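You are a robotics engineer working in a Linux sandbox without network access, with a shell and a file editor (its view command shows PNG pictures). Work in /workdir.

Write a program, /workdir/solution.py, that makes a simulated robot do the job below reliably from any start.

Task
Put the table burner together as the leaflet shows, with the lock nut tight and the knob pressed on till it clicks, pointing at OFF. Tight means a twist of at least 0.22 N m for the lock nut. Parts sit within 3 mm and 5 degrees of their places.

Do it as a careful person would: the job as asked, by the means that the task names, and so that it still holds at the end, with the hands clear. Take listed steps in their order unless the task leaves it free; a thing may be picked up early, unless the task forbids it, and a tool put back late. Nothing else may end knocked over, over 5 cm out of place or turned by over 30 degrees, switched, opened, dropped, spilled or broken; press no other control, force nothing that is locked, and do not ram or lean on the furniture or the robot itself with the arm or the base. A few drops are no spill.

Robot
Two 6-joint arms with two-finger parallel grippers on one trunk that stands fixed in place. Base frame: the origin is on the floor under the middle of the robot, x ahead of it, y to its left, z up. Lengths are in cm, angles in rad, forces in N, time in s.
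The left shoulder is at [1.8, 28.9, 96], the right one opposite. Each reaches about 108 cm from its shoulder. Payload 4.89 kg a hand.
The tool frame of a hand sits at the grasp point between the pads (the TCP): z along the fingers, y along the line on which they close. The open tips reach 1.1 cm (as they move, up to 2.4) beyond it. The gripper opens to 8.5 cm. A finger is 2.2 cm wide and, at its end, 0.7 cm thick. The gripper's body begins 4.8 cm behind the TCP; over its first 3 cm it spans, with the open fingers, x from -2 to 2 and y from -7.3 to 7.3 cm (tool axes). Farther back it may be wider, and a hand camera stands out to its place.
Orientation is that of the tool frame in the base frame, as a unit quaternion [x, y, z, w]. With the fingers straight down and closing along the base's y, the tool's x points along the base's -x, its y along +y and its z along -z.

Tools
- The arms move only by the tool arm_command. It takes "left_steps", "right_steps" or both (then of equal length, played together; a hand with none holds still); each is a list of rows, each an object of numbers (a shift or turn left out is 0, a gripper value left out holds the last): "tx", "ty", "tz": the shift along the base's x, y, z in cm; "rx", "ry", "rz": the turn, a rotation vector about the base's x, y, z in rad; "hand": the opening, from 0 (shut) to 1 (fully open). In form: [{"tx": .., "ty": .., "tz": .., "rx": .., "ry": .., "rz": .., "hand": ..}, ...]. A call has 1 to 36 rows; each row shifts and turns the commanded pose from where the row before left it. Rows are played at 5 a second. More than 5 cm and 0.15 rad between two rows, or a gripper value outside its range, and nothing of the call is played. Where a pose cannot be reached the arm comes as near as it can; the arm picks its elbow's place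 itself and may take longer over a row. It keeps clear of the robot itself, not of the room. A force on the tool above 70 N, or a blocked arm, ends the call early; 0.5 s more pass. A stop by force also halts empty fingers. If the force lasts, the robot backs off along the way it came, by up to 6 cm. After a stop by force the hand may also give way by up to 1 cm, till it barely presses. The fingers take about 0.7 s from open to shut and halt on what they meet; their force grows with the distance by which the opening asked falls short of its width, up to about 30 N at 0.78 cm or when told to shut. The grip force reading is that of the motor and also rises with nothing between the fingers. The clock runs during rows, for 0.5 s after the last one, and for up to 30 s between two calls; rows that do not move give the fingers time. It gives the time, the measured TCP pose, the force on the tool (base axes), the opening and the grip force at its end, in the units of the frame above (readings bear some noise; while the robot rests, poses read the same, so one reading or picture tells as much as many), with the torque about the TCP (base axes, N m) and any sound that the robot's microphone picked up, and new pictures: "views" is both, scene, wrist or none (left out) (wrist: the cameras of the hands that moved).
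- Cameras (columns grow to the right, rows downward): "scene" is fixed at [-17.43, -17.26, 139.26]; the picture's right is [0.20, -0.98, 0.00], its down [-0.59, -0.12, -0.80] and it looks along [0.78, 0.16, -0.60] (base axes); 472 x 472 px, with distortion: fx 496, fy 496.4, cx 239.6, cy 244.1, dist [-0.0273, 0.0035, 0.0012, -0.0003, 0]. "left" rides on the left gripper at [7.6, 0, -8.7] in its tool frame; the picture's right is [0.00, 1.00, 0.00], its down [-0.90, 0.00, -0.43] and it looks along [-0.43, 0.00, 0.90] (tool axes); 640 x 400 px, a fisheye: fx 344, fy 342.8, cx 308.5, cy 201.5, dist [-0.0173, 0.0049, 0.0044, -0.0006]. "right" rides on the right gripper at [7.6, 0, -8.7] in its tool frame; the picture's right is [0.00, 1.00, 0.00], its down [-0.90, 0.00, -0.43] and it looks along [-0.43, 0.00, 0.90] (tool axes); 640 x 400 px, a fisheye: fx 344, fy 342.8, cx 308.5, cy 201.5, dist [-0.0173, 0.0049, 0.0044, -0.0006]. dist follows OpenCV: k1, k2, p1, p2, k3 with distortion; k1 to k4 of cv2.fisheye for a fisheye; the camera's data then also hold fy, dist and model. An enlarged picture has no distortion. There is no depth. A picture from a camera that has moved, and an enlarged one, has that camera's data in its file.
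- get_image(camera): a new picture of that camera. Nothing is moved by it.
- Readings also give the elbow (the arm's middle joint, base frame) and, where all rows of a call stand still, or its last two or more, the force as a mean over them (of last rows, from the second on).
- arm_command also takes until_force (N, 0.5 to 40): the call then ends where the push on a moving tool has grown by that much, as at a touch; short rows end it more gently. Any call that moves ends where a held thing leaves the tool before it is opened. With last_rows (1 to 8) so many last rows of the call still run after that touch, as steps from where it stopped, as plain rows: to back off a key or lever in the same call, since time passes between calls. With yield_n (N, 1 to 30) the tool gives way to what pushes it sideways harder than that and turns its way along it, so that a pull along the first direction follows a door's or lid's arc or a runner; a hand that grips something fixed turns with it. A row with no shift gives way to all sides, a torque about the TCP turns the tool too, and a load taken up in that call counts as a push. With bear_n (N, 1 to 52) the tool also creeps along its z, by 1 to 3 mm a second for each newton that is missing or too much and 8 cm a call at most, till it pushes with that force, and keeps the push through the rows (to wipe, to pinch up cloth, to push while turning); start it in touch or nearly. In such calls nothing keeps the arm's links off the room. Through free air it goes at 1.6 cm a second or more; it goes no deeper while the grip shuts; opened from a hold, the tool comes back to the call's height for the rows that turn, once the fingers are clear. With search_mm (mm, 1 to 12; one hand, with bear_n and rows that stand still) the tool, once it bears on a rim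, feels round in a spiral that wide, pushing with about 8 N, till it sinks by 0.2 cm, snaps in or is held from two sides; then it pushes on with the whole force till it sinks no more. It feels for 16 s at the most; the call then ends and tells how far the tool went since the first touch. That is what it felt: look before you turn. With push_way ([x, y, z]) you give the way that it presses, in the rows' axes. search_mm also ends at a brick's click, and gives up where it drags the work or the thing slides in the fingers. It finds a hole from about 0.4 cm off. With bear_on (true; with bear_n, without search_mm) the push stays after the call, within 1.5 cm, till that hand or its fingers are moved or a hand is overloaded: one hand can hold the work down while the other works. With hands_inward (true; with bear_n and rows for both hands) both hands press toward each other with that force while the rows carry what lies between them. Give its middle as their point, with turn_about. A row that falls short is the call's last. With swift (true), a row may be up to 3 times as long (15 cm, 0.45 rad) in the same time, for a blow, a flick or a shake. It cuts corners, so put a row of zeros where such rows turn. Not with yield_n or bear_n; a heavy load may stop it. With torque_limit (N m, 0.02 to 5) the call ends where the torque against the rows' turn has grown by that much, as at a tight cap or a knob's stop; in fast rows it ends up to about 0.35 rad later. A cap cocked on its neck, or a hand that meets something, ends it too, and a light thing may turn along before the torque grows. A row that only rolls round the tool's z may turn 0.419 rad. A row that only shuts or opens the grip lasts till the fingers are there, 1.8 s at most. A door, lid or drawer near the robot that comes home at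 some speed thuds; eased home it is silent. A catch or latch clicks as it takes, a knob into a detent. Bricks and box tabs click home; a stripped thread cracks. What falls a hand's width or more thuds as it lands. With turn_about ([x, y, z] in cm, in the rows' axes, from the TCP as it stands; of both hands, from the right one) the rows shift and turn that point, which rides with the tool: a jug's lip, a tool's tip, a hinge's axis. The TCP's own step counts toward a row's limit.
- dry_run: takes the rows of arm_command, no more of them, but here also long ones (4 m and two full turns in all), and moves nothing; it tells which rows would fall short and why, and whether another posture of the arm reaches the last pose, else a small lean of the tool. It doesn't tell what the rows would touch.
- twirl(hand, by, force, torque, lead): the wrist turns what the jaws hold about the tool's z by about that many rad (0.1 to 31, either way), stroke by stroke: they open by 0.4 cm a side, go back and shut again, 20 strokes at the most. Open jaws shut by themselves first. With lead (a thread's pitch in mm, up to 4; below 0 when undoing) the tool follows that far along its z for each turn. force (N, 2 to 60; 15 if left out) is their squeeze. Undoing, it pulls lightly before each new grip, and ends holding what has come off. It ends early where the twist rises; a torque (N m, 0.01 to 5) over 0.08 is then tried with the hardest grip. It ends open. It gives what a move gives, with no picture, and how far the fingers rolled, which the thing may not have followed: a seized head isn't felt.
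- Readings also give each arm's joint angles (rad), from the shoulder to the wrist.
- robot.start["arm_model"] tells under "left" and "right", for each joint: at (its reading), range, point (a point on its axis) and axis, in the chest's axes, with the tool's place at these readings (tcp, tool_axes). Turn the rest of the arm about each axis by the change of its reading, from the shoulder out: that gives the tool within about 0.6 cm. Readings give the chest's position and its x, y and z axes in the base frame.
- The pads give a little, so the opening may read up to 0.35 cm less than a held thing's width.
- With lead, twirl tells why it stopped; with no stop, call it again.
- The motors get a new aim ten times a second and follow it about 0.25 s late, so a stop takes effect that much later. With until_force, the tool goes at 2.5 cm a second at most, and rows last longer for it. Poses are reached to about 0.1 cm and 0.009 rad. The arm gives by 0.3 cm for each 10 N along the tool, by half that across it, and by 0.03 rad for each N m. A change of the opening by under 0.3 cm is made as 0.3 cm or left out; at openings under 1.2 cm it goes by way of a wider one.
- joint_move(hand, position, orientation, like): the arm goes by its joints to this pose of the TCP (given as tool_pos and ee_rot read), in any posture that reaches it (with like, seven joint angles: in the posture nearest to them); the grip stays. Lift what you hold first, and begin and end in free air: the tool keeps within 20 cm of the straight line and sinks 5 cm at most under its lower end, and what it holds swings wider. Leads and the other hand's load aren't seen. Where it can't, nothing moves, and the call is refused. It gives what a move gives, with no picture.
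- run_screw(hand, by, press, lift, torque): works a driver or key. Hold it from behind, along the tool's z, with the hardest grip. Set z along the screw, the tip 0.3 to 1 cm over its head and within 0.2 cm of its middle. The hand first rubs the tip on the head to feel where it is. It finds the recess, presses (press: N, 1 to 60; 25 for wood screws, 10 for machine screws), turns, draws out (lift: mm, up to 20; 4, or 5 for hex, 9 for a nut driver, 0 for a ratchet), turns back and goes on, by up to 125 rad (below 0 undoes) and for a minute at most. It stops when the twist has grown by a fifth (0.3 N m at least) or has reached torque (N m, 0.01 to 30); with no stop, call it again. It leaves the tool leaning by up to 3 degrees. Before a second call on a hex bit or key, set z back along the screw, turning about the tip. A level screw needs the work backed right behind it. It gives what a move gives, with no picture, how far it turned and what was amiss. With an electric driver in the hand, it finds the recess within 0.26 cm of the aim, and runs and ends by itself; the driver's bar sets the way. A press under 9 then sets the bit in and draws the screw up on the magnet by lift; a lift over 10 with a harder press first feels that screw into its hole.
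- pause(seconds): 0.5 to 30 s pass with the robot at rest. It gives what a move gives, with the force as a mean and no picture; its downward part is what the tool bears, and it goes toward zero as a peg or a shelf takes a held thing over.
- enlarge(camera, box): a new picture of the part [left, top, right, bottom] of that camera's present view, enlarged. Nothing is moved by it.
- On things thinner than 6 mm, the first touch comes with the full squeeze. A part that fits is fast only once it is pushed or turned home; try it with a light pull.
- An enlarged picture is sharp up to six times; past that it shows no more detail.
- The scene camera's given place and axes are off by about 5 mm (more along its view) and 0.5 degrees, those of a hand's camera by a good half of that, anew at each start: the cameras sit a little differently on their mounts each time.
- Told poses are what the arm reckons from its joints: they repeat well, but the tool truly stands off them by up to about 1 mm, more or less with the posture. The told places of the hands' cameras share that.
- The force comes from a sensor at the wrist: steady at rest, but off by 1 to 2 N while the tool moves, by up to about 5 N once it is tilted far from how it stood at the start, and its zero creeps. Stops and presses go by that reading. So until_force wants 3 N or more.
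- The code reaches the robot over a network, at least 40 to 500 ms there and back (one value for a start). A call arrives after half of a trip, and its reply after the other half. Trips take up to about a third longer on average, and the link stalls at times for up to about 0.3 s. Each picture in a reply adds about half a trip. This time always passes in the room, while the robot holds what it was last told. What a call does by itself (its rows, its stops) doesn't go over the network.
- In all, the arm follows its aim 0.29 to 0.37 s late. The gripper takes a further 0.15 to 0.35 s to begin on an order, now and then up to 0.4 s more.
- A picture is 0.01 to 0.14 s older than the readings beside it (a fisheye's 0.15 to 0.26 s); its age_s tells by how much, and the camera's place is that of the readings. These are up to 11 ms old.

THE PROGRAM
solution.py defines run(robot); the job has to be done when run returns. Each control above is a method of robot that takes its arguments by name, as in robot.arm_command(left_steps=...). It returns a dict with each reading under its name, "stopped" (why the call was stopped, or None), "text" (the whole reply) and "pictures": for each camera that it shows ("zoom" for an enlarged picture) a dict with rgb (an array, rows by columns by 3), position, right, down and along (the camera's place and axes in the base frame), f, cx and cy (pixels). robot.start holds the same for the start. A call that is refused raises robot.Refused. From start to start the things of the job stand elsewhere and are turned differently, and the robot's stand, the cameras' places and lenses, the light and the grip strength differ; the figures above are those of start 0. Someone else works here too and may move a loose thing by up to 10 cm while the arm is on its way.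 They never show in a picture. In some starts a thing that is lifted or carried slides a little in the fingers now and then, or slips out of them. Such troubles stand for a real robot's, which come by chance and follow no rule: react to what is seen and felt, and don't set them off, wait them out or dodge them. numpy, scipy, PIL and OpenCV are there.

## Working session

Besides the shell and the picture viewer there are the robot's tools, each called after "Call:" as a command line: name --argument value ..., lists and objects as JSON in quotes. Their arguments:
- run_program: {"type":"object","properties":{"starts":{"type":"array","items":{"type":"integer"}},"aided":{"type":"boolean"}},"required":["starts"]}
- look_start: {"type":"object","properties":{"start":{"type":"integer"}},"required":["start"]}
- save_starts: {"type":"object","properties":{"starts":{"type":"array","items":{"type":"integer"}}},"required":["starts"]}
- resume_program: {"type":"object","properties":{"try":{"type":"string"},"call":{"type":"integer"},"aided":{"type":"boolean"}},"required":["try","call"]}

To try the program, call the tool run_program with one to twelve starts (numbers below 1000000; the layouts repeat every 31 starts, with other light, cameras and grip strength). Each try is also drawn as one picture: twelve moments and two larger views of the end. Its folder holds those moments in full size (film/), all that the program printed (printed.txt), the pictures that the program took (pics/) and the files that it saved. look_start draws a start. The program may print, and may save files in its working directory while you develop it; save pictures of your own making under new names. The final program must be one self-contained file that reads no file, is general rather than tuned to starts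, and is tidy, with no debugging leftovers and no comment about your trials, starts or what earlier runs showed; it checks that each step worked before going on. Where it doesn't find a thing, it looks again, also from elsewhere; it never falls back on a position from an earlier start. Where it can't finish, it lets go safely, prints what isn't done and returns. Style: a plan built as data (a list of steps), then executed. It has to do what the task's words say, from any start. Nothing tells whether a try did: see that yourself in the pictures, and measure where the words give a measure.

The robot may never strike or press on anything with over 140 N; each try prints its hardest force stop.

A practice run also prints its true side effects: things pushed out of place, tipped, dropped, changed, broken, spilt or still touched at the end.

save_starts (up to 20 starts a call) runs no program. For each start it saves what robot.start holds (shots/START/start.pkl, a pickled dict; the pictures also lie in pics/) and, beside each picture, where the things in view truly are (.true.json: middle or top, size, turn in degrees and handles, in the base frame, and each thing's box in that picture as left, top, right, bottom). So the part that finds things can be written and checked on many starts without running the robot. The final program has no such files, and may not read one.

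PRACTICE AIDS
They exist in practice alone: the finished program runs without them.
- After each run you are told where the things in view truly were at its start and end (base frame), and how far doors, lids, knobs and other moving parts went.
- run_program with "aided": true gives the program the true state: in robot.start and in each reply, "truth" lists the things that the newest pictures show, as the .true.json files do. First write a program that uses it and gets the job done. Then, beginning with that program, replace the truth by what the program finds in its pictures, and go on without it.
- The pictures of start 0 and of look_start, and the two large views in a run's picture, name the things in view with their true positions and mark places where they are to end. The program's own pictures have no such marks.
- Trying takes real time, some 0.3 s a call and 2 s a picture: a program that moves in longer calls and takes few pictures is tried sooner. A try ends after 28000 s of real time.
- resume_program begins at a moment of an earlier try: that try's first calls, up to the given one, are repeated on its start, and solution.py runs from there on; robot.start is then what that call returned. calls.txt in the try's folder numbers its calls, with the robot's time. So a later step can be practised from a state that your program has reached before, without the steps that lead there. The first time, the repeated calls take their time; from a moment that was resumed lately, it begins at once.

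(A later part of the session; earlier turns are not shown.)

```bash
cd /workdir && ls && wc -l src/*.py work/debug.py && cat work/build.sh && cat src/a_geometry.py
```

```text
pics
runs
shots
solution.py
src
src_v1
src_v2
start0
work
  318 src/a_geometry.py
  340 src/b_vision.py
  143 src/c_arm.py
   73 src/d_plan.py
  192 src/e_bench.py
  324 src/f_job.py
   83 work/debug.py
 1473 total
#!/bin/sh
# build.sh [final | state.pkl]
cd /workdir; cat src/[a-z]_*.py > solution.py
if [ "$1" != final ]; then cat work/debug.py >> solution.py; fi
case "$1" in *.pkl) python3 -c "
import base64,pickle,sys
b=open('$1','rb').read(); print('resume at call',pickle.loads(b)['call'])
open('solution.py','a').write('_RESUME = %r\n'%base64.b64encode(b))";; esac
python3 -c "import ast;ast.parse(open('/workdir/solution.py').read())" && wc -l solution.py
"""Puts the table burner together with the right hand, guided by that hand's camera.

Lengths are in cm, angles in degrees unless named otherwise, poses are 4 x 4 matrices.
"""
from dataclasses import dataclass, replace
from itertools import product

import cv2
import numpy as np
from scipy.ndimage import minimum_filter
from scipy.optimize import least_squares
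from scipy.spatial.transform import Rotation

# ---------------------------------------------------------------------------------------------
# Poses
# ---------------------------------------------------------------------------------------------

DOWN = np.diag([-1.0, 1.0, -1.0, 1.0])


def shift(x=0.0, y=0.0, z=0.0):
    pose = np.eye(4)
    pose[:3, 3] = x, y, z
    return pose


def turn(axis, degrees):
    pose = np.eye(4)
    pose[:3, :3] = Rotation.from_euler(axis, degrees, degrees=True).as_matrix()
    return pose


def twist(values):
    """The pose(s) of a shift followed by a rotation vector in degrees."""
    values = np.asarray(values, float)
    pose = np.tile(np.eye(4), values.shape[:-1] + (1, 1))
    pose[..., :3, :3] = Rotation.from_rotvec(np.radians(values[..., 3:])).as_matrix()
    pose[..., :3, 3] = values[..., :3]
    return pose


def untwist(pose):
    return np.r_[pose[:3, 3], np.degrees(Rotation.from_matrix(pose[:3, :3]).as_rotvec())]


def inverse(pose):
    return np.linalg.inv(pose)


def varied(pose, frame, values):
    """The pose(s) after a twist that is given in the axes of the frame."""
    return frame @ twist(values) @ (inverse(frame) @ pose)


def apply(pose, points):
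    return np.asarray(points, float) @ np.swapaxes(pose[..., :3, :3], -1, -2) + (
        pose[:3, 3] if pose.ndim == 2 else pose[:, None, :3, 3])


def place(pose):
    return pose[:3, 3].copy()


def moved_to(pose, point):
    return shift(*(np.asarray(point) - place(pose))) @ pose


def heading(pose):
    return np.degrees(np.arctan2(pose[1, 0], pose[0, 0]))


def lean(pose):
    return np.degrees(np.arccos(np.clip(pose[2, 2], -1, 1)))


def yaw(tool):
    """How far a hand is turned about the upright, within the span that the wrist covers."""
    return (np.degrees(np.arctan2(-tool[0, 1], tool[1, 1])) + 155) % 360 - 155


def between(start, goal, share):
    """A tool pose on the way between two, turning only within the wrist's span."""
    first, last = (turn("z", -yaw(pose)) @ moved_to(pose, (0, 0, 0)) for pose in (start, goal))
    tilted = first @ twist(untwist(inverse(first) @ last) * share)
    turned = turn("z", yaw(start) + share * (yaw(goal) - yaw(start))) @ tilted
    return moved_to(turned, place(start) + share * (place(goal) - place(start)))


def raised(pose, height):
    return shift(z=max(0.0, height - pose[2, 3])) @ pose


def wrap(degrees):
    return (degrees + 180.0) % 360.0 - 180.0


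def apart(a, b):
    """The level distance between two poses."""
    return float(np.linalg.norm(a[:2, 3] - b[:2, 3]))


# ---------------------------------------------------------------------------------------------
# Shapes: the edges that show in a picture and the solid that hides them
# ---------------------------------------------------------------------------------------------

def circle(radius, z, count=None, centre=(0.0, 0.0)):
    """Edge samples of a level circle, each a point and a tangent."""
    angle = np.linspace(0, 2 * np.pi, count or int(36 + 9 * radius), endpoint=False)
    cos, sin, zero = np.cos(angle), np.sin(angle), np.zeros_like(angle)
    return np.c_[centre[0] + radius * cos, centre[1] + radius * sin, zero + z, -sin, cos, zero]


def line(start, end, gap=0.2):
    start, end = np.array(start, float), np.array(end, float)
    length = np.linalg.norm(end - start)
    count = max(2, round(length / gap))
    margin = min(0.3, 0.15 / length)
    points = start + np.linspace(margin, 1 - margin, count)[:, None] * (end - start)
    return np.c_[points, np.tile((end - start) / length, (count, 1))]


def loop(corners, gap=0.2):
    return np.vstack([line(a, b, gap) for a, b in zip(corners, corners[1:] + corners[:1])])


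def rectangle(x, y, z):
    return [(x, y, z), (-x, y, z), (-x, -y, z), (x, -y, z)]


def carried(pose, edges):
    return np.c_[apply(pose, edges[:, :3]), edges[:, 3:] @ pose[:3, :3].T]


class Section:
    """A polygon in a plane that tells how far points lie outside it, up to 4 cm."""
    GRID, BORDER = 0.02, 200

    def __init__(self, corners):
        corners = np.array(corners, float)
        self.low = corners.min(0) - self.GRID * self.BORDER
        cells = np.round((corners - self.low) / self.GRID).astype(np.int32)
        mask = np.zeros(cells.max(0)[::-1] + self.BORDER, np.uint8)
        cv2.fillPoly(mask, [cells], 1)
        outside, inside = (cv2.distanceTransform(part, cv2.DIST_L2, 5) for part in (1 - mask, mask))
        self.field = (outside - inside) * self.GRID

    def distance(self, a, b):
        column = np.clip(np.round((a - self.low[0]) / self.GRID), 0, self.field.shape[1] - 1)
        row = np.clip(np.round((b - self.low[1]) / self.GRID), 0, self.field.shape[0] - 1)
        return self.field[row.astype(int), column.astype(int)]


def box_distance(points, middle, half):
    return (np.abs(points - middle) - half).max(-1)


class Round:
    """A turned part, by its profile of (radius, height) corners; its origin is under its middle.

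    Like every shape it has `edges` to fit, `core` points at which its colour shows, `skin` points on its surface,
    and the ways in which it `lies` on a table.
    """
    symmetric = True

    def __init__(self, profile, rims, colour, core):
        self.section = Section([(r if r else -0.5, z) for r, z in profile])
        self.radius, self.height = np.max(profile, axis=0)
        self.edges = np.vstack([circle(*profile[index]) for index in rims])
        self.colour = colour
        self.core = np.vstack([circle(r, z, 9)[:, :3] for r, z in core])
        self.middle = np.array([0.0, 0.0, self.height / 2])
        outline = np.vstack([profile, loop([(r, z, 0) for r, z in profile], 1.0)[::2, :2]])
        self.skin = np.vstack([circle(r, z, int(8 + 5 * r))[:, :3] for r, z in outline])
        self.lies = [np.eye(4)] + [turn("x", 90)] * int(self.radius < 2.0)

    def distance(self, points):
        return self.section.distance(np.hypot(points[..., 0], points[..., 1]), points[..., 2])


class Support:
    """An L-shaped pan support; its origin is under its leg and its arm points along x."""
    symmetric = False
    colour = "black"
    HALF = 0.6
    OUTLINE = [(-1.0, 0.0), (-1.0, 6.9), (-0.85, 7.25), (-0.5, 7.4), (5.7, 7.4), (5.8, 7.3), (5.8, 6.5),
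               (5.7, 6.42), (1.35, 5.75), (1.0, 5.35), (1.0, 0.0)]

    def __init__(self):
        self.section = Section(self.OUTLINE)
        faces = [[(x, y, z) for x, z in self.OUTLINE] for y in (-self.HALF, self.HALF)]
        across = [line((x, -self.HALF, z), (x, self.HALF, z), 0.05)
                  for x, z in [(-1.0, 0.0), (1.0, 0.0), (5.77, 7.37)]]
        self.edges = np.vstack([loop(face, 0.25) for face in faces] + across)
        self.core = np.array([(x, 0.0, 6.9) for x in np.linspace(0, 5.2, 7)]
                             + [(0.0, 0.0, z) for z in np.linspace(2.0, 6.0, 6)])
        self.middle = np.array([1.6, 0.0, 4.9])
        self.skin = np.vstack(faces + [loop(face, 0.7)[:, :3] for face in faces])
        self.radius, self.height = 5.6, 7.4
        self.lies = [turn("x", 90), turn("x", -90), np.eye(4)]

    def distance(self, points):
        return np.maximum(np.abs(points[..., 1]) - self.HALF, self.section.distance(points[..., 0], points[..., 2]))


class Block:
    """The drying block; its origin is on the table under the middle of its row of slots."""
    symmetric = False
    colour = "wood"
    SLOTS = [shift(-0.1, y, 0.5) @ turn("y", 3.0) for y in (6.6, 2.2, -2.2, -6.6)]

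    def __init__(self):
        boxes = [loop(rectangle(3.0, 8.8, z), 0.4) for z in (0.0, 2.4)]
        self.edges = carried(shift(1.1), np.vstack(boxes))
        self.core = np.array([(x, y, 2.4) for x in (-1.4, 1.0, 3.4) for y in (-8.2, -4.4, 0.0, 4.4, 8.2)])
        self.middle = np.array([1.1, 0.0, 1.2])
        self.radius, self.height = 10.5, 2.4

    def distance(self, points):
        return box_distance(points, self.middle, (3.0, 8.8, 1.2))


class Body:
    """The burner body; its origin is on its top plate under the stem, and OFF lies along y."""
    symmetric = False
    colour = "black"
    HEIGHT = 6.0
    SPINDLE = shift(0.0, -12.82, 0.0)
    SOCKET_TOP = 1.8
    SOCKETS = [turn("z", angle) @ shift(10.5) @ turn("z", 180) for angle in (135, -135, 45, -45)]
    BOSS = [(-0.5, -0.5), (2.97, -0.5), (2.97, 0.63), (2.8, 0.8), (0.9, 0.8), (0.9, 2.2), (0.7, 2.4),
            (0.7, 3.45), (0.55, 3.6), (-0.5, 3.6)]
    BOXES = [((0, -2.5, -3.0), (11.5, 13.5, 3.0)), ((0, -12.82, 0.68), (0.3, 0.3, 0.69)), ((0, 12, -3), (7, 1.5, 0.8))]

    def __init__(self):
        self.section = Section(self.BOSS)
        outer, inner = (1.452, 1.052), (1.035, 0.635)
        socket = np.vstack([loop(rectangle(*outer, self.SOCKET_TOP)), loop(rectangle(*inner, self.SOCKET_TOP), 0.3),
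                            loop(rectangle(*outer, 0.0), 0.3)]
                           + [line((x, y, 0.0), (x, y, z), 0.4) for x, y, z in rectangle(*outer, self.SOCKET_TOP)])
        self.edges = np.vstack([carried(pose, socket) for pose in self.SOCKETS]
                               + [circle(2.8, 0.8), circle(0.55, 3.6, 20),
                                  circle(0.9, 0.13, 30, self.SPINDLE[:2, 3])])
        self.core = np.vstack([apply(pose, rectangle(1.2, 0.8, self.SOCKET_TOP)) for pose in self.SOCKETS])
        self.middle = np.zeros(3)
        self.radius, self.height = 12.0, 3.6

    def distance(self, points):
        x, y, z = np.abs(points[..., 0]), np.abs(points[..., 1]), points[..., 2]
        along, across = np.abs((x + y) * 0.5 ** 0.5 - 10.5), np.abs(x - y) * 0.5 ** 0.5
        sockets = np.maximum(np.abs(np.maximum(along - 1.245, across - 0.845)) - 0.21, np.abs(z - 0.9) - 0.9)
        return np.min([sockets, self.section.distance(np.hypot(x, y), z)]
                      + [box_distance(points, *box) for box in self.BOXES], axis=0)


def fingertip(width):
    """How far the fingertips reach beyond the TCP at this opening."""
    return 2.42 - 5.715 * (1 - np.sqrt(1 - ((width / 2 - 0.62) / 5.715) ** 2))


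class Gripper:
    """The hand at one opening, in the tool's frame."""

    def __init__(self, width):
        self.half, self.tip = width / 2, fingertip(width)
        finger = [(x, self.half + y, self.tip - back) for x in np.linspace(-1.1, 1.1, 5)
                  for y, back in [(0, 0), (0.7, 0), (0, 1.0), (1.35, 0.7), (1.35, 2.0), (1.4, 3.7)]]
        link = [(x, min(self.half + y, 7.3), self.tip - back) for x in (-2, 0, 2)
                for y, back in [(2.4, 4.2), (4.5, 7), (6, 9)]]
        palm = [(x, y, -7.0) for x in (-3.7, 3.7) for y in (0, 2, 4)]
        camera = [(x, y, -7.0) for x in (6.0, 8.0, 10.0) for y in (0, 2.5)]
        half = np.array(finger + link + palm + camera)
        self.skin = np.vstack([half, half * (1, -1, 1)])

    def hides(self, points):
        x, y, back = np.abs(points[..., 0]), np.abs(points[..., 1]) - self.half, self.tip - points[..., 2]
        finger = (x < 1.2) & (y > -0.05) & (y < 1.5) & (back > -0.1)
        inner = np.maximum(-0.1 - 0.8 * np.maximum(back - 4.8, 0), 0.5 - self.half)
        link = (x < 2.1) & (back > 3.7) & (y > inner) & (y < np.minimum(2.4 + 0.8 * (back - 3.7), 6.5))
        return finger | link | ((x < 3.7) & (y + self.half < 4.4) & (points[..., 2] < -7.0))


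SHAPES = {
    "body": Body(),
    "block": Block(),
    "pan support": Support(),
    "drip dish": Round([(3.07, 0), (3.07, 0.25), (7.7, 0.6), (8.0, 0.8), (8.0, 1.4), (8.31, 1.4), (8.31, 0.6),
                        (7.9, 0.25), (4.0, 0)], [1, 4, 5], "blue", [(4.5, 0.35), (6.5, 0.5)]),
    "burner base": Round([(0.94, 0), (0.94, 0.5), (4.91, 0.5), (4.91, 1.9), (5.0, 2.0), (5.41, 2.0), (5.41, 0.3),
                          (5.1, 0)], [1, 2, 4, 5, 6], "grey", [(2.0, 0.3), (4.2, 0.3)]),
    "lock nut": Round([(0.95, 0), (0.95, 1.2), (1.53, 1.2), (1.59, 1.1), (1.59, 0.1), (1.53, 0)],
                      [0, 1, 2, 4], "orange", [(1.25, 0.95), (1.3, 0.4)]),
    "small flame crown": Round([(0.75, 0.1), (0.75, 1.2), (1.3, 1.2), (1.3, 1.9), (1.4, 2.0), (1.9, 2.0), (1.9, 0.4),
                                (1.6, 0), (0.85, 0)], [0, 1, 3, 4, 5, 6], "brass", [(1.6, 1.6), (1.3, 0.6)]),
    "small enamel disc": Round([(0, 0), (0, 1.5), (1.9, 1.5), (2.1, 1.3), (2.1, 0.62), (1.22, 0.62), (1.22, 0)],
                               [2, 3, 4], "black", [(0.8, 0.5), (1.7, 1.05)]),
    "large flame crown": Round([(3.6, 0), (3.6, 2.0), (3.7, 2.1), (5.6, 2.1), (5.6, 0.7), (4.8, 0.7), (4.8, 0)],
                               [0, 2, 3, 4], "brass", [(4.2, 0.7), (5.1, 1.6)]),
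    "enamel ring": Round([(3.0, 0), (3.0, 1.3), (3.2, 1.5), (5.5, 1.5), (5.7, 1.3), (5.7, 0.6), (3.48, 0.6),
                          (3.48, 0)], [0, 1, 2, 3, 4, 5], "black", [(3.5, 1.0), (5.2, 1.05)]),
    "gas knob": Round([(0, 0), (0, 2.3), (1.3, 2.3), (1.5, 2.1), (1.6, 0.6), (1.8, 0.4), (1.8, 0)],
                      [2, 3, 5, 6], "black", [(1.1, 1.8), (1.35, 0.5)]),
}


@dataclass(eq=False)
class Thing:
    """A shape at a pose, with how well the last picture bore that out (0 to 1)."""
    shape: object
    pose: np.ndarray
    match: float = 0.0

    def middle(self):
        return apply(self.pose, self.shape.middle)

    def distance(self, points):
        return self.shape.distance(apply(inverse(self.pose), points))
```

```bash
cd /workdir && cat src/b_vision.py
```

```text
# ---------------------------------------------------------------------------------------------
# Seeing: shapes are laid over the edges and colours of a picture
# ---------------------------------------------------------------------------------------------

def camera_pose(picture):
    pose = np.eye(4)
    axes = np.c_[picture["right"], picture["down"], picture["along"]]
    pose[:3, :3] = Rotation.from_matrix(axes).as_matrix()
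    pose[:3, 3] = picture["position"]
    return pose


class Lens:
    def __init__(self, picture):
        self.focal = np.array([picture["f"], picture.get("fy", picture["f"])])
        self.centre = np.array([picture["cx"], picture["cy"]])
        self.fisheye = picture["dist"] if picture.get("model") == "fisheye" else None
        self.size = np.array(picture["rgb"].shape[1::-1])

    def project(self, points):
        if self.fisheye is None:
            return points[..., :2] / np.maximum(points[..., 2:], 0.1) * self.focal + self.centre
        radius = np.hypot(points[..., 0], points[..., 1]) + 1e-9
        angle = np.arctan2(radius, points[..., 2])
        bent = angle * np.polyval(np.r_[self.fisheye[::-1], 1.0], angle ** 2)
        return points[..., :2] * (bent / radius)[..., None] * self.focal + self.centre


class View:
    """A picture of the hand camera, with the hand as it stood."""
    WAYS = 8

    def __init__(self, picture, mount, hand):
        self.lens, self.told, self.hand = Lens(picture), camera_pose(picture), hand
        self.camera = self.told @ mount
        self.image = cv2.GaussianBlur(picture["rgb"].astype(np.float32), (0, 0), 0.8)
        sample = self.image[::4, ::4].reshape(-1, 3)
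        self.white = np.median(sample[sample[:, 2] >= np.percentile(sample[:, 2], 75)], axis=0)
        self.maps = {}

    def project(self, points):
        return self.lens.project(apply(inverse(self.camera), points))

    def scale(self, point):
        """Pixels to a cm at this point."""
        return self.lens.focal[0] / np.linalg.norm(point - place(self.camera))

    def inside(self, pixels):
        return np.all((pixels > 3) & (pixels < self.lens.size - 4), axis=-1)

    def cells(self, pixels):
        cell = np.clip(np.round(pixels), 0, self.lens.size - 1).astype(int)
        return cell[..., 1], cell[..., 0]

    def sees(self, points, things):
        """Which of the points are in the picture and hidden neither by the things nor by the hand."""
        rays = place(self.camera) - points
        length = np.linalg.norm(rays, axis=1, keepdims=True)
        steps = np.r_[np.arange(0.08, 3, 0.08), np.arange(3, 14, 0.2)]
        near = points[:, None] + np.minimum(steps, length)[..., None] * (rays / length)[:, None]
        free = self.inside(self.project(points))
        for thing in things:
            free &= thing.distance(near).min(1) > -0.03
        far = place(self.camera) - np.minimum(np.arange(3, 18, 0.2), length)[..., None] * (rays / length)[:, None]
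        return free & ~self.hand.shape.hides(apply(inverse(self.hand.pose), far)).any(1)

    def coloured(self, colour):
        """Where the picture has this colour, as judged against its white."""
        if colour not in self.maps:
            tone = np.log(self.image / self.white + 0.05)
            warm, red = tone[..., 0] - tone[..., 2], tone[..., 0] - tone[..., 1]
            light = np.exp(tone[..., 1])
            self.maps[colour] = {
                "blue": lambda: warm < -0.4,
                "brass": lambda: ((warm > 0.45) & (red < 0.36 * warm) & (light > 0.25))
                | ((self.image[..., 1] > 238) & (light > 1.1)),
                "orange": lambda: (warm > 0.45) & (red > 0.36 * warm) & (red < 0.85 * warm),
                "wood": lambda: (warm > 0.25) & (warm < 0.95) & (red > 0.2 * warm) & (red < 0.6 * warm),
                "grey": lambda: (np.abs(warm + 0.08) < 0.25) & (light > 0.35),
                "black": lambda: (light < 0.68) & (np.abs(warm + 0.1) < 0.42),
            }[colour]()
        return self.maps[colour]

    def edge_maps(self, tolerance):
        """For each of WAYS directions, how strong an edge lies within about `tolerance` pixels."""
        if "edges" not in self.maps:
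            dx, dy = (cv2.Sobel(self.image, cv2.CV_32F, *order) / 8 for order in ((1, 0), (0, 1)))
            cos, sin = (dx * dx - dy * dy).mean(2), (2 * dx * dy).mean(2)
            size = np.hypot(cos, sin) ** 0.5 / (self.image.mean(2) + 25)
            normal = np.arctan2(sin, cos) / 2
            column, row = np.meshgrid(*(np.arange(n, dtype=np.float32) for n in self.lens.size))
            crest = np.ones(size.shape, bool)
            for side in (-1, 1):
                crest &= size >= cv2.remap(size, column + side * np.cos(normal), row + side * np.sin(normal),
                                           cv2.INTER_LINEAR)
            strength = edge_strength(size) * crest
            self.maps["edges"] = [strength * np.cos(normal - np.pi * way / self.WAYS) ** 16
                                  for way in range(self.WAYS)]
        reach = max(1, round(tolerance))
        if reach not in self.maps:
            disc = cv2.getStructuringElement(cv2.MORPH_ELLIPSE, (2 * reach + 1,) * 2)
            self.maps[reach] = np.array([cv2.GaussianBlur(cv2.dilate(way.astype(np.float32), disc), (0, 0), reach * 0.7)
                                         for way in self.maps["edges"]])
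        return self.maps[reach]

    def edge_score(self, poses, edges, tolerance):
        """How well the edges fit the picture at each of the poses."""
        relative = inverse(self.camera) @ poses
        pixels = self.lens.project(apply(relative, edges[:, :3]))
        ahead = self.lens.project(apply(relative, edges[:, :3] + 0.05 * edges[:, 3:])) - pixels
        way = np.round(np.arctan2(-ahead[..., 0], ahead[..., 1]) / np.pi * self.WAYS).astype(int) % self.WAYS
        return (self.edge_maps(tolerance)[(way,) + self.cells(pixels)] * self.inside(pixels)).mean(-1)

    def crossings(self, pixels, normals, reach):
        """Offsets and strengths of the edges met along each normal."""
        offsets = np.arange(-reach - 1, reach + 1.01, 0.5)
        profile = 0
        for aside in (-1.5, 0, 1.5):
            at = pixels[:, None] + offsets[:, None] * normals[:, None] + aside * (normals[:, None, ::-1] * (1, -1))
            at = at.astype(np.float32)
            profile = profile + cv2.remap(self.image, at[..., 0], at[..., 1], cv2.INTER_LINEAR,
                                          borderMode=cv2.BORDER_REPLICATE) / 3
        slope = np.sqrt(np.square(profile[:, 2:] - profile[:, :-2]).mean(2))
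        before, here, after = slope[:, :-2], slope[:, 1:-1], slope[:, 2:]
        peak = (here > before) & (here >= after)
        fine = 0.25 * (before - after) / np.minimum(before - 2 * here + after, -1e-6) * peak
        return offsets[2:-2] + fine, peak * edge_strength(here / (profile[:, 2:-2].mean(2) + 25))


def edge_strength(contrast):
    return np.clip((contrast - 0.012) / 0.035, 0, 1)


def visible_edges(view, thing, others):
    edges = thing.shape.edges
    return edges[view.sees(apply(thing.pose, edges[:, :3]), [thing] + list(others))]


def colour_share(view, thing, others=()):
    """The share of the thing's visible bulk that has its colour."""
    points = apply(thing.pose, thing.shape.core)
    points = points[view.sees(points, others)]
    if len(points) < 3:
        return 0.0
    return float(view.coloured(thing.shape.colour)[view.cells(view.project(points))].mean())


def refine(views, thing, spread, others=(), frame=None, start=None, widths=(4, 2, 1.2, 0.8), mount_spread=None):
    """Fits the thing's pose, and if asked the camera's mount, to the edges in the views.

    `spread` is how far the pose may differ from the thing's, along and about the axes of `frame`
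    (its own, if left out). Returns the fitted thing and the change of the mount.
    """
    frame = thing.pose if frame is None else frame
    prior = np.r_[spread, np.zeros(6) if mount_spread is None else mount_spread]
    free = np.flatnonzero(prior)
    stiffness = np.diag(prior[free] ** -2.0)
    state = np.r_[np.zeros(6) if start is None else start, np.zeros(6)]
    shown = [visible_edges(view, replace(thing, pose=varied(thing.pose, frame, state[:6])), others) for view in views]
    sights = [(view, edges) for view, edges in zip(views, shown) if len(edges)]
    if sum(map(len, shown)) < 12:
        return replace(thing, match=0.0), np.eye(4)

    def pixels(values, ahead=0.0):
        pose = varied(thing.pose, frame, values[:6])
        return [view.lens.project(apply(inverse(view.camera @ twist(values[6:])) @ pose,
                                        edges[:, :3] + ahead * edges[:, 3:])) for view, edges in sights]

    for width in widths:
        now = pixels(state)
        normals = [(b - a)[:, ::-1] * (1, -1) for a, b in zip(now, pixels(state, 0.02))]
        normals = [n / (np.linalg.norm(n, axis=1, keepdims=True) + 1e-12) for n in normals]
        found = [view.crossings(p, n, int(3 * width) + 1) for (view, _), p, n in zip(sights, now, normals)]
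        offset, strength = (np.vstack(part) for part in zip(*found))
        slopes = np.array([((np.vstack(pixels(state + 1e-3 * np.eye(12)[i])) - np.vstack(now))
                            * np.vstack(normals)).sum(1) / 1e-3 for i in free]).T
        step = np.zeros(len(free))
        for _ in range(8):
            pull = strength * np.exp(-0.5 * ((offset - (slopes @ step)[:, None]) / width) ** 2)
            total = pull.sum(1)
            aim, weight = (pull * offset).sum(1) / (total + 1e-9), total / (total + 0.2) / (2 + width)
            step = np.linalg.solve(slopes.T @ (slopes * weight[:, None]) + stiffness,
                                   slopes.T @ (weight * aim) - stiffness @ state[free])
        state[free] += step
    close = np.sqrt(strength) * np.exp(-0.5 * ((offset - (slopes @ step)[:, None]) / 1.3) ** 2)
    return Thing(thing.shape, varied(thing.pose, frame, state[:6]), float(close.max(1).mean())), twist(state[6:])


def track(view, thing, spread, others=(), frame=None):
    """Finds the thing near its pose: tries many poses within the spread and refines the best."""
    spread, frame = np.array(spread, float), thing.pose if frame is None else frame
    edges = visible_edges(view, thing, others)
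    if len(edges) < 12:
        return replace(thing, match=0.0)
    edges = edges[::max(1, len(edges) // 120)]
    random = np.random.default_rng(0)
    sway = max(spread[:3].max(), np.radians(spread[3:].max()) * thing.shape.radius)
    tolerance = np.clip(view.scale(thing.middle()) * sway / 12, 1, 7)
    trials = random.normal(size=(3000, 6)) * spread * random.uniform(0.2, 1.2, (3000, 1))
    starts = [np.zeros(6)]
    score = view.edge_score(varied(thing.pose, frame, trials), edges, tolerance)
    for _ in range(4):
        best = trials[score.argmax()]
        nearby = best + random.normal(size=(300, 6)) * spread / 6
        starts.append(nearby[view.edge_score(varied(thing.pose, frame, nearby), edges, tolerance).argmax()])
        score[np.linalg.norm((trials - best) / np.maximum(spread, 1e-9), axis=1) < 0.6] = 0
    widths = (1.5 * tolerance + 1, tolerance / 2 + 1, 1.5, 1.0)
    fits = [refine([view], thing, spread, others, frame, start, widths)[0] for start in starts]
    best = max(fits, key=lambda fit: fit.match)
    start = untwist(inverse(frame) @ best.pose @ inverse(thing.pose) @ frame)
    return refine([view], thing, spread, others, frame, start, (1.2, 0.8))[0]


def standing(shape, height, view, headings=(0.0,)):
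    """Upright poses at this height all over the work area near the camera, one batch for each heading."""
    pitch = 0.3 if shape.symmetric else 0.6
    spots = np.stack(np.meshgrid(np.arange(15, 99, pitch), np.arange(-30, 22, pitch), height), -1).reshape(-1, 3)
    spots = spots[(np.linalg.norm(spots - place(view.camera), axis=1) < 50) & view.inside(view.project(spots))]
    for angle in headings:
        poses = np.tile(turn("z", angle), (len(spots), 1, 1))
        poses[:, :3, 3] = spots
        yield poses


def fallen(shape, things, table, centre, reach):
    """Poses in which the shape can have come to rest near the centre, on the table or on the things."""
    pitch = 0.4
    cells, border = int(reach / pitch), int(shape.radius / pitch) + 3
    steps = np.arange(-cells - border, cells + border + 1) * pitch
    ground = np.stack(np.meshgrid(centre[0] + steps, centre[1] + steps, 0.0, indexing="ij"), -1)[:, :, 0]
    relief = np.full(ground.shape[:2], table, np.float32)
    for thing in things:
        near = np.linalg.norm(ground[..., :2] - thing.middle()[:2], axis=-1) < 1.7 * thing.shape.radius
        heights = table + np.arange(0, 14, 0.1)
        solid = thing.distance(ground[near][:, None] + heights[:, None] * (0, 0, 1)) < 0.02
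        relief[near] = np.maximum(relief[near], (solid * heights).max(1, initial=table))
    windows = np.lib.stride_tricks.sliding_window_view(relief, (2 * cells + 1,) * 2)
    spots = ground[border:-border, border:-border]
    rolls, nods = range(0, 360, 10), [0] if shape.symmetric else range(-90, 91, 10)
    for angle in range(0, 180 if shape.symmetric else 360, 12):
        turns = np.array([[turn("z", angle) @ turn("y", nod) @ turn("x", roll) @ shift(*-shape.middle)
                           for nod in nods] for roll in rolls])
        levels = np.empty(turns.shape[:2] + spots.shape[:2], np.float32)
        for index in np.ndindex(turns.shape[:2]):
            skin = apply(turns[index], shape.skin).astype(np.float32)
            row, column = np.round(skin[:, :2] / pitch).astype(int).T + border
            levels[index] = (windows[row, column] - skin[:, 2, None, None]).max(0)
        stable = levels <= minimum_filter(levels, (3, 3, 1, 1), mode=("wrap", "nearest", "nearest", "nearest")) + 0.1
        for index in np.ndindex(turns.shape[:2]):
            middles = spots[stable[index]] + levels[index][stable[index]][:, None] * (0, 0, 1)
            poses = np.tile(turns[index], (len(middles), 1, 1))
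            poses[:, :3, 3] += middles
            yield poses


def search(view, shape, batches, spread, others=(), count=3, least_colour=0.3):
    """The poses that fit the view best, out of batches that each share one orientation."""
    painted = view.coloured(shape.colour)
    found, scores, tolerance = [], [], None

    def shares(poses, points):
        pixels = view.project(apply(poses, points))
        return (painted[view.cells(pixels)] & view.inside(pixels)).mean(1)

    for poses in batches:
        poses = poses[shares(poses, shape.core[::4]) >= least_colour]
        share = shares(poses, shape.core)
        poses, share = poses[share >= least_colour], share[share >= least_colour]
        if len(poses):
            tolerance = tolerance or view.scale(place(poses[len(poses) // 2])) * spread[0] / 2.5
            edges = exposed_edges(shape, poses[0], view.camera[:3, 2])
            score = view.edge_score(poses, edges, tolerance) * (0.7 + 0.3 * share)
            best = np.argsort(-score)[:500]
            found.append(poses[best])
            scores.append(score[best])
    if not found:
        return []
    poses, scores, things = np.vstack(found), np.concatenate(scores), []
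    corners = apply(poses, shape.core[[0, -1]] * (0, 0, 1) if shape.symmetric else shape.core[[6, 7]])
    while len(things) < count and scores.max() > 0.15:
        best = scores.argmax()
        scores[np.linalg.norm(corners - corners[best], axis=-1).max(1) < 1.2] = 0
        thing = refine([view], Thing(shape, poses[best]), spread, others, widths=(2 * tolerance, tolerance, 1.0))[0]
        seen = len(visible_edges(view, thing, others)) / len(shape.edges)
        trust = (0.7 + 0.3 * colour_share(view, thing, others)) * min(1.0, seen / 0.4)
        things.append(replace(thing, match=thing.match * trust))
    return sorted(things, key=lambda thing: -thing.match)


def exposed_edges(shape, pose, sight):
    """Some fifty samples of the edges that the shape does not hide from this line of sight."""
    edges = shape.edges[::max(1, len(shape.edges) // 90)]
    rays = edges[:, None, :3] - np.arange(0.1, 2.5, 0.15)[:, None] * (sight @ pose[:3, :3])
    return edges[shape.distance(rays).min(1) > -0.03]


def calibrate(views, body):
    """The body and the change of the camera's mount that agree with all the views."""
    fits = [track(view, body, (0.8, 0.8, 0.8, 1.0, 1.0, 1.5)) for view in views]
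    pairs = [(view, fit) for view, fit in zip(views, fits) if fit.match > 0.5]
    if len(pairs) < 4:
        return replace(body, match=0.0), np.eye(4)

    def misfit(values):
        pose, mount = body.pose @ twist(values[:6]), twist(values[6:])
        gaps = [apply(view.camera @ mount @ inverse(view.camera) @ fit.pose, body.shape.core)
                - apply(pose, body.shape.core) for view, fit in pairs]
        return np.r_[np.ravel(gaps), 0.02 * values]

    values = least_squares(misfit, np.zeros(12), loss="soft_l1", f_scale=0.1).x
    mount = twist(values[6:])
    for view in views:
        view.camera = view.camera @ mount
    body, rest = refine(views, replace(body, pose=body.pose @ twist(values[:6])), (0.5, 0.5, 0.5, 0.3, 0.3, 1.0),
                        widths=(3, 1.5, 1.0, 0.8), mount_spread=(0.3, 0.3, 0.3, 0.5, 0.5, 0.5))
    return body, mount @ rest


def marked(view, knob):
    """The knob, turned so that its y axis runs along its white mark."""
    along = np.linspace(0.3, 1.1, 17)

    def light(poses, across):
        x, y = np.meshgrid(across, along)
        points = np.c_[x.ravel(), y.ravel(), np.full(x.size, knob.shape.height)]
        at = view.project(apply(poses, points)).astype(np.float32).reshape(-1, len(across), 2)
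        values = cv2.remap(view.image.mean(2), at[..., 0], at[..., 1], cv2.INTER_LINEAR)
        return values.reshape(poses.shape[:-2] + x.shape)

    poses = np.array([knob.pose @ turn("z", angle) for angle in range(0, 360, 2)])
    values = light(poses, (-0.25, 0.0, 0.25))
    stripe = np.median(values[..., 1] - np.maximum(values[..., 0], values[..., 2]), axis=1)
    if stripe.max() < 8:
        return replace(knob, match=0.0)
    pose, across = poses[stripe.argmax()], np.linspace(-0.25, 0.25, 51)
    values = light(pose, across)
    low, high = np.median(values, axis=1, keepdims=True), values.max(1, keepdims=True)
    weights = np.clip((values - low) / (high - low + 1e-6) - 0.3, 0, 0.4) + 1e-9
    slope = np.polyfit(along, weights @ across / weights.sum(1), 1)[0]
    return replace(knob, pose=pose @ turn("z", -np.degrees(np.arctan(slope))))
```

```bash
cd /workdir && cat src/c_arm.py src/d_plan.py
```

```text
# ---------------------------------------------------------------------------------------------
# Moving
# ---------------------------------------------------------------------------------------------

OPEN = 8.53
SHOULDER = np.array([6.0, -42.0, 96.0])
STRETCH = 80.3
PARKED = (35.0, 50.0, 125.0)


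class Trouble(Exception):
    """An attempt went wrong; another one may mend it."""


class Failure(Exception):
    """The job can't be finished."""


def tool_pose(reading, side):
    pose = shift(*reading[side + "_tool_pos"])
    pose[:3, :3] = Rotation.from_quat(reading[side + "_ee_rot"]).as_matrix()
    return pose


def wrist(tool):
    """The middles of the right arm's three wrist housings for this tool pose, from the hand inwards."""
    outer = place(tool) - 24.2 * tool[:3, 2]
    x, y = (outer - SHOULDER)[:2]
    pan = np.arctan2(y, x) - np.arcsin(min(1.0, 13.3 / np.hypot(x, y)))
    axis = np.array([-np.sin(pan), np.cos(pan), 0.0])
    link = np.cross(axis, tool[:3, 2])
    inner = outer + 10.0 * link / np.linalg.norm(link)
    return np.array([outer, inner, inner - 13.3 * axis])


def in_reach(tool):
    return 22.0 < np.linalg.norm(wrist(tool)[2] - SHOULDER) < STRETCH


def drawn_in(tool):
    """The tool pose, brought as much nearer to the robot as the arm's length requires."""
    while np.linalg.norm(wrist(tool)[2] - SHOULDER) > STRETCH:
        tool = shift(*0.005 * (SHOULDER - place(tool))[:2]) @ tool
    return tool


def outline(tool, width):
    """Points on the hand and on the undersides of the wrist."""
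    underside = np.vstack([circle(r, z, 6)[:, :3] for r, z in [(2.5, -5.8), (5.5, -3.0)]])
    return np.vstack([apply(tool, Gripper(width).skin)] + [middle + underside for middle in wrist(tool)])


def rows_along(start, path, stride):
    """The rows that lead in straight lines through the poses of the path."""
    rows = []
    for goal in path:
        way = np.r_[place(goal) - place(start), Rotation.from_matrix(goal[:3, :3] @ start[:3, :3].T).as_rotvec()]
        count = int(np.ceil(max(np.linalg.norm(way[:3]) / stride, np.linalg.norm(way[3:]) / 0.14, 1)))
        rows += [dict(zip(("tx", "ty", "tz", "rx", "ry", "rz"), map(float, way / count))) for _ in range(count)]
        start = goal
    return rows


def still(count):
    return [{"tz": 0.0} for _ in range(count)]


class Arm:
    """The right arm with its hand and camera."""

    def __init__(self, robot):
        self.robot, self.reading = robot, robot.start
        picture = robot.start["pictures"]["right"]
        self.lens = Lens(picture)
        self.eye = inverse(self.pose) @ camera_pose(picture)
        self.mount = np.eye(4)
        self.clicked = False

    @property
    def pose(self):
        return tool_pose(self.reading, "right")

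    @property
    def width(self):
        return self.reading["right_width"]

    def play(self, rows, **options):
        """Plays the rows and tells why they were stopped, if they were."""
        for first in range(0, len(rows), 36):
            self.reading = self.robot.arm_command(right_steps=rows[first:first + 36], **options)
            self.clicked |= any(sound in self.reading["text"].partition("heard:")[2] for sound in ("snap", "click"))
            if self.reading["stopped"]:
                return self.reading["stopped"]
        return None

    def move(self, *path, stride=4.5, width=None):
        """Goes through free air and comes to rest."""
        rows = rows_along(self.pose, path, stride) + still(2)
        if width is not None:
            rows[0]["hand"] = float(np.clip(width / OPEN, 0, 1))
        stopped = self.play(rows)
        if stopped:
            raise Trouble(f"a move was {stopped}")

    def feel(self, goal, force=5.0, stride=0.3):
        """Goes gently towards the goal and tells whether it touched something on the way."""
        return self.play(rows_along(self.pose, [goal], stride) + still(1), until_force=force) is not None

    def grip(self, width):
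        self.play([{"hand": float(np.clip(width / OPEN, 0, 1))}] + still(1))

    def twirl(self, **options):
        self.reading = self.robot.twirl(hand="right", **options)
        return self.reading["text"]

    def look(self, points=None):
        """A view of all that the camera sees, or one enlarged around these points."""
        box = None
        if points is not None:
            pixels = self.lens.project(apply(inverse(self.pose @ self.eye @ self.mount), points))
            low, high = np.maximum(pixels.min(0) - 12, 0), np.minimum(pixels.max(0) + 12, self.lens.size)
            if min(high - low) > 20 and max(high - low) < 340:
                box = [int(value) for value in (*low, *high)]
        if box:
            picture = self.robot.enlarge(camera="right", box=box)["pictures"]["zoom"]
        else:
            picture = self.robot.get_image(camera="right")["pictures"]["right"]
        return View(picture, self.mount, Thing(Gripper(self.width), self.pose))

    def aimed_at(self, point, distance, angle=0.0, pitch=0.0):
        """The tool pose that has the point in the middle of the picture, or as near that as can be."""
        pose = turn("z", angle) @ turn("y", -pitch) @ DOWN
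        return drawn_in(shift(*(point - apply(pose @ self.eye, (0, 0, distance)))) @ pose)

    def park_other(self):
        """Takes the left hand up and out of the way."""
        start = tool_pose(self.reading, "left")
        rows = rows_along(start, [raised(start, PARKED[2] - 5), moved_to(start, PARKED)], 4.5)
        self.reading = self.robot.arm_command(left_steps=rows[:36])
        if self.reading["stopped"]:
            raise Trouble(f"the left arm was {self.reading['stopped']}")


# ---------------------------------------------------------------------------------------------
# The plan
# ---------------------------------------------------------------------------------------------

@dataclass(frozen=True, eq=False)
class Grip:
    """A way to hold a part: the tool's pose on it, the opening, and whether it can be put on so."""
    tool: np.ndarray
    width: float
    fits: bool


def pinch(at, width, low, pitch, fits, behind=0.8):
    """The grip that closes along the y axis of `at`, leans about it and keeps the fingertips `low` above it."""
    rise = behind * np.cos(np.radians(pitch)) + 1.1 * abs(np.sin(np.radians(pitch)))
    tool = at @ shift(z=low + rise) @ turn("y", -pitch) @ DOWN @ shift(z=behind - fingertip(width))
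    return Grip(tool, width, fits)


def round_grips(width, tips, aside=0.0, pitches=(), angles=range(0, 360, 15)):
    """Grips across a round part or, `aside` from its axis, on its wall; the leaning ones serve to fetch it."""
    places = [(angle, turn("z", angle) @ shift(y=y)) for angle in range(0, 360, 15) for y in {aside, -aside}]
    return [pinch(at, width, tips, 0, angle in angles) for angle, at in places] + [
        pinch(at, width, 0.3, sign * pitch, False) for _, at in places for pitch in pitches for sign in (1, -1)]


def support_grips():
    """Grips on the corner of a standing support, and on the leg or the arm of one that lies flat."""
    grips = [pinch(shift(0.4), 1.21, 4.75, pitch, True, behind=1.2) for pitch in range(14, 43, 4)]
    for side in (1, -1):
        leg = shift(0.0, -0.6 * side, 3.47) @ turn("x", -90 * side) @ turn("z", -90 * side)
        arm = shift(3.4, -0.6 * side, 6.7) @ turn("x", -90 * side)
        grips.append(pinch(leg, 2.0, 0.1, -55, True))
        grips += [pinch(at @ turn("z", angle), width, 0.15, pitch, False) for at, width in [(leg, 2.0), (arm, 1.4)]
                  for angle in (0, 180) for pitch in (0, 20, -20, 35, -35)]
    return grips


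@dataclass(frozen=True, eq=False)
class Step:
    """A part, its seat on the body and its grips.

    `depth` is the way from its first touch to the seat, `short` how far above the seat it may be let go,
    `play` how much the fingers can open there, and `finish` how it is made fast.
    """
    part: str
    seat: np.ndarray
    grips: list
    depth: float
    short: float = 0.3
    play: float = 1.0
    finish: str = ""

    @property
    def shape(self):
        return SHAPES[self.part]


PLAN = [
    Step("drip dish", shift(z=0.0), round_grips(0.3, 0.55, aside=8.15), depth=3.6),
    Step("burner base", shift(z=0.8), round_grips(0.55, 0.7, aside=5.13), depth=2.8),
    Step("lock nut", shift(z=1.3), round_grips(3.17, 0.35, pitches=(20, 35, 55)), depth=2.3, short=1.15,
         finish="screw"),
    Step("small flame crown", shift(z=2.5), round_grips(3.81, 0.8, pitches=(20, 35, 55)), depth=1.1),
    Step("small enamel disc", shift(z=3.88), round_grips(4.2, 0.6, pitches=(20, 35)), depth=0.62),
    Step("large flame crown", shift(z=2.1), round_grips(2.11, 1.1, aside=4.5, pitches=(20, 35)), depth=0.7, play=0.2),
    Step("enamel ring", shift(z=3.6), round_grips(2.88, 0.8, aside=4.25, pitches=(20, 35)), depth=0.6, short=0.5,
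         play=0.2),
    Step("gas knob", Body.SPINDLE @ shift(z=0.22), round_grips(3.23, 0.9, pitches=(20, 35, 55), angles=(0, 90, 270)),
         depth=1.2, short=0.6, finish="click"),
] + [Step("pan support", socket @ shift(0.06), support_grips(), depth=1.8, short=0.6) for socket in Body.SOCKETS]
```

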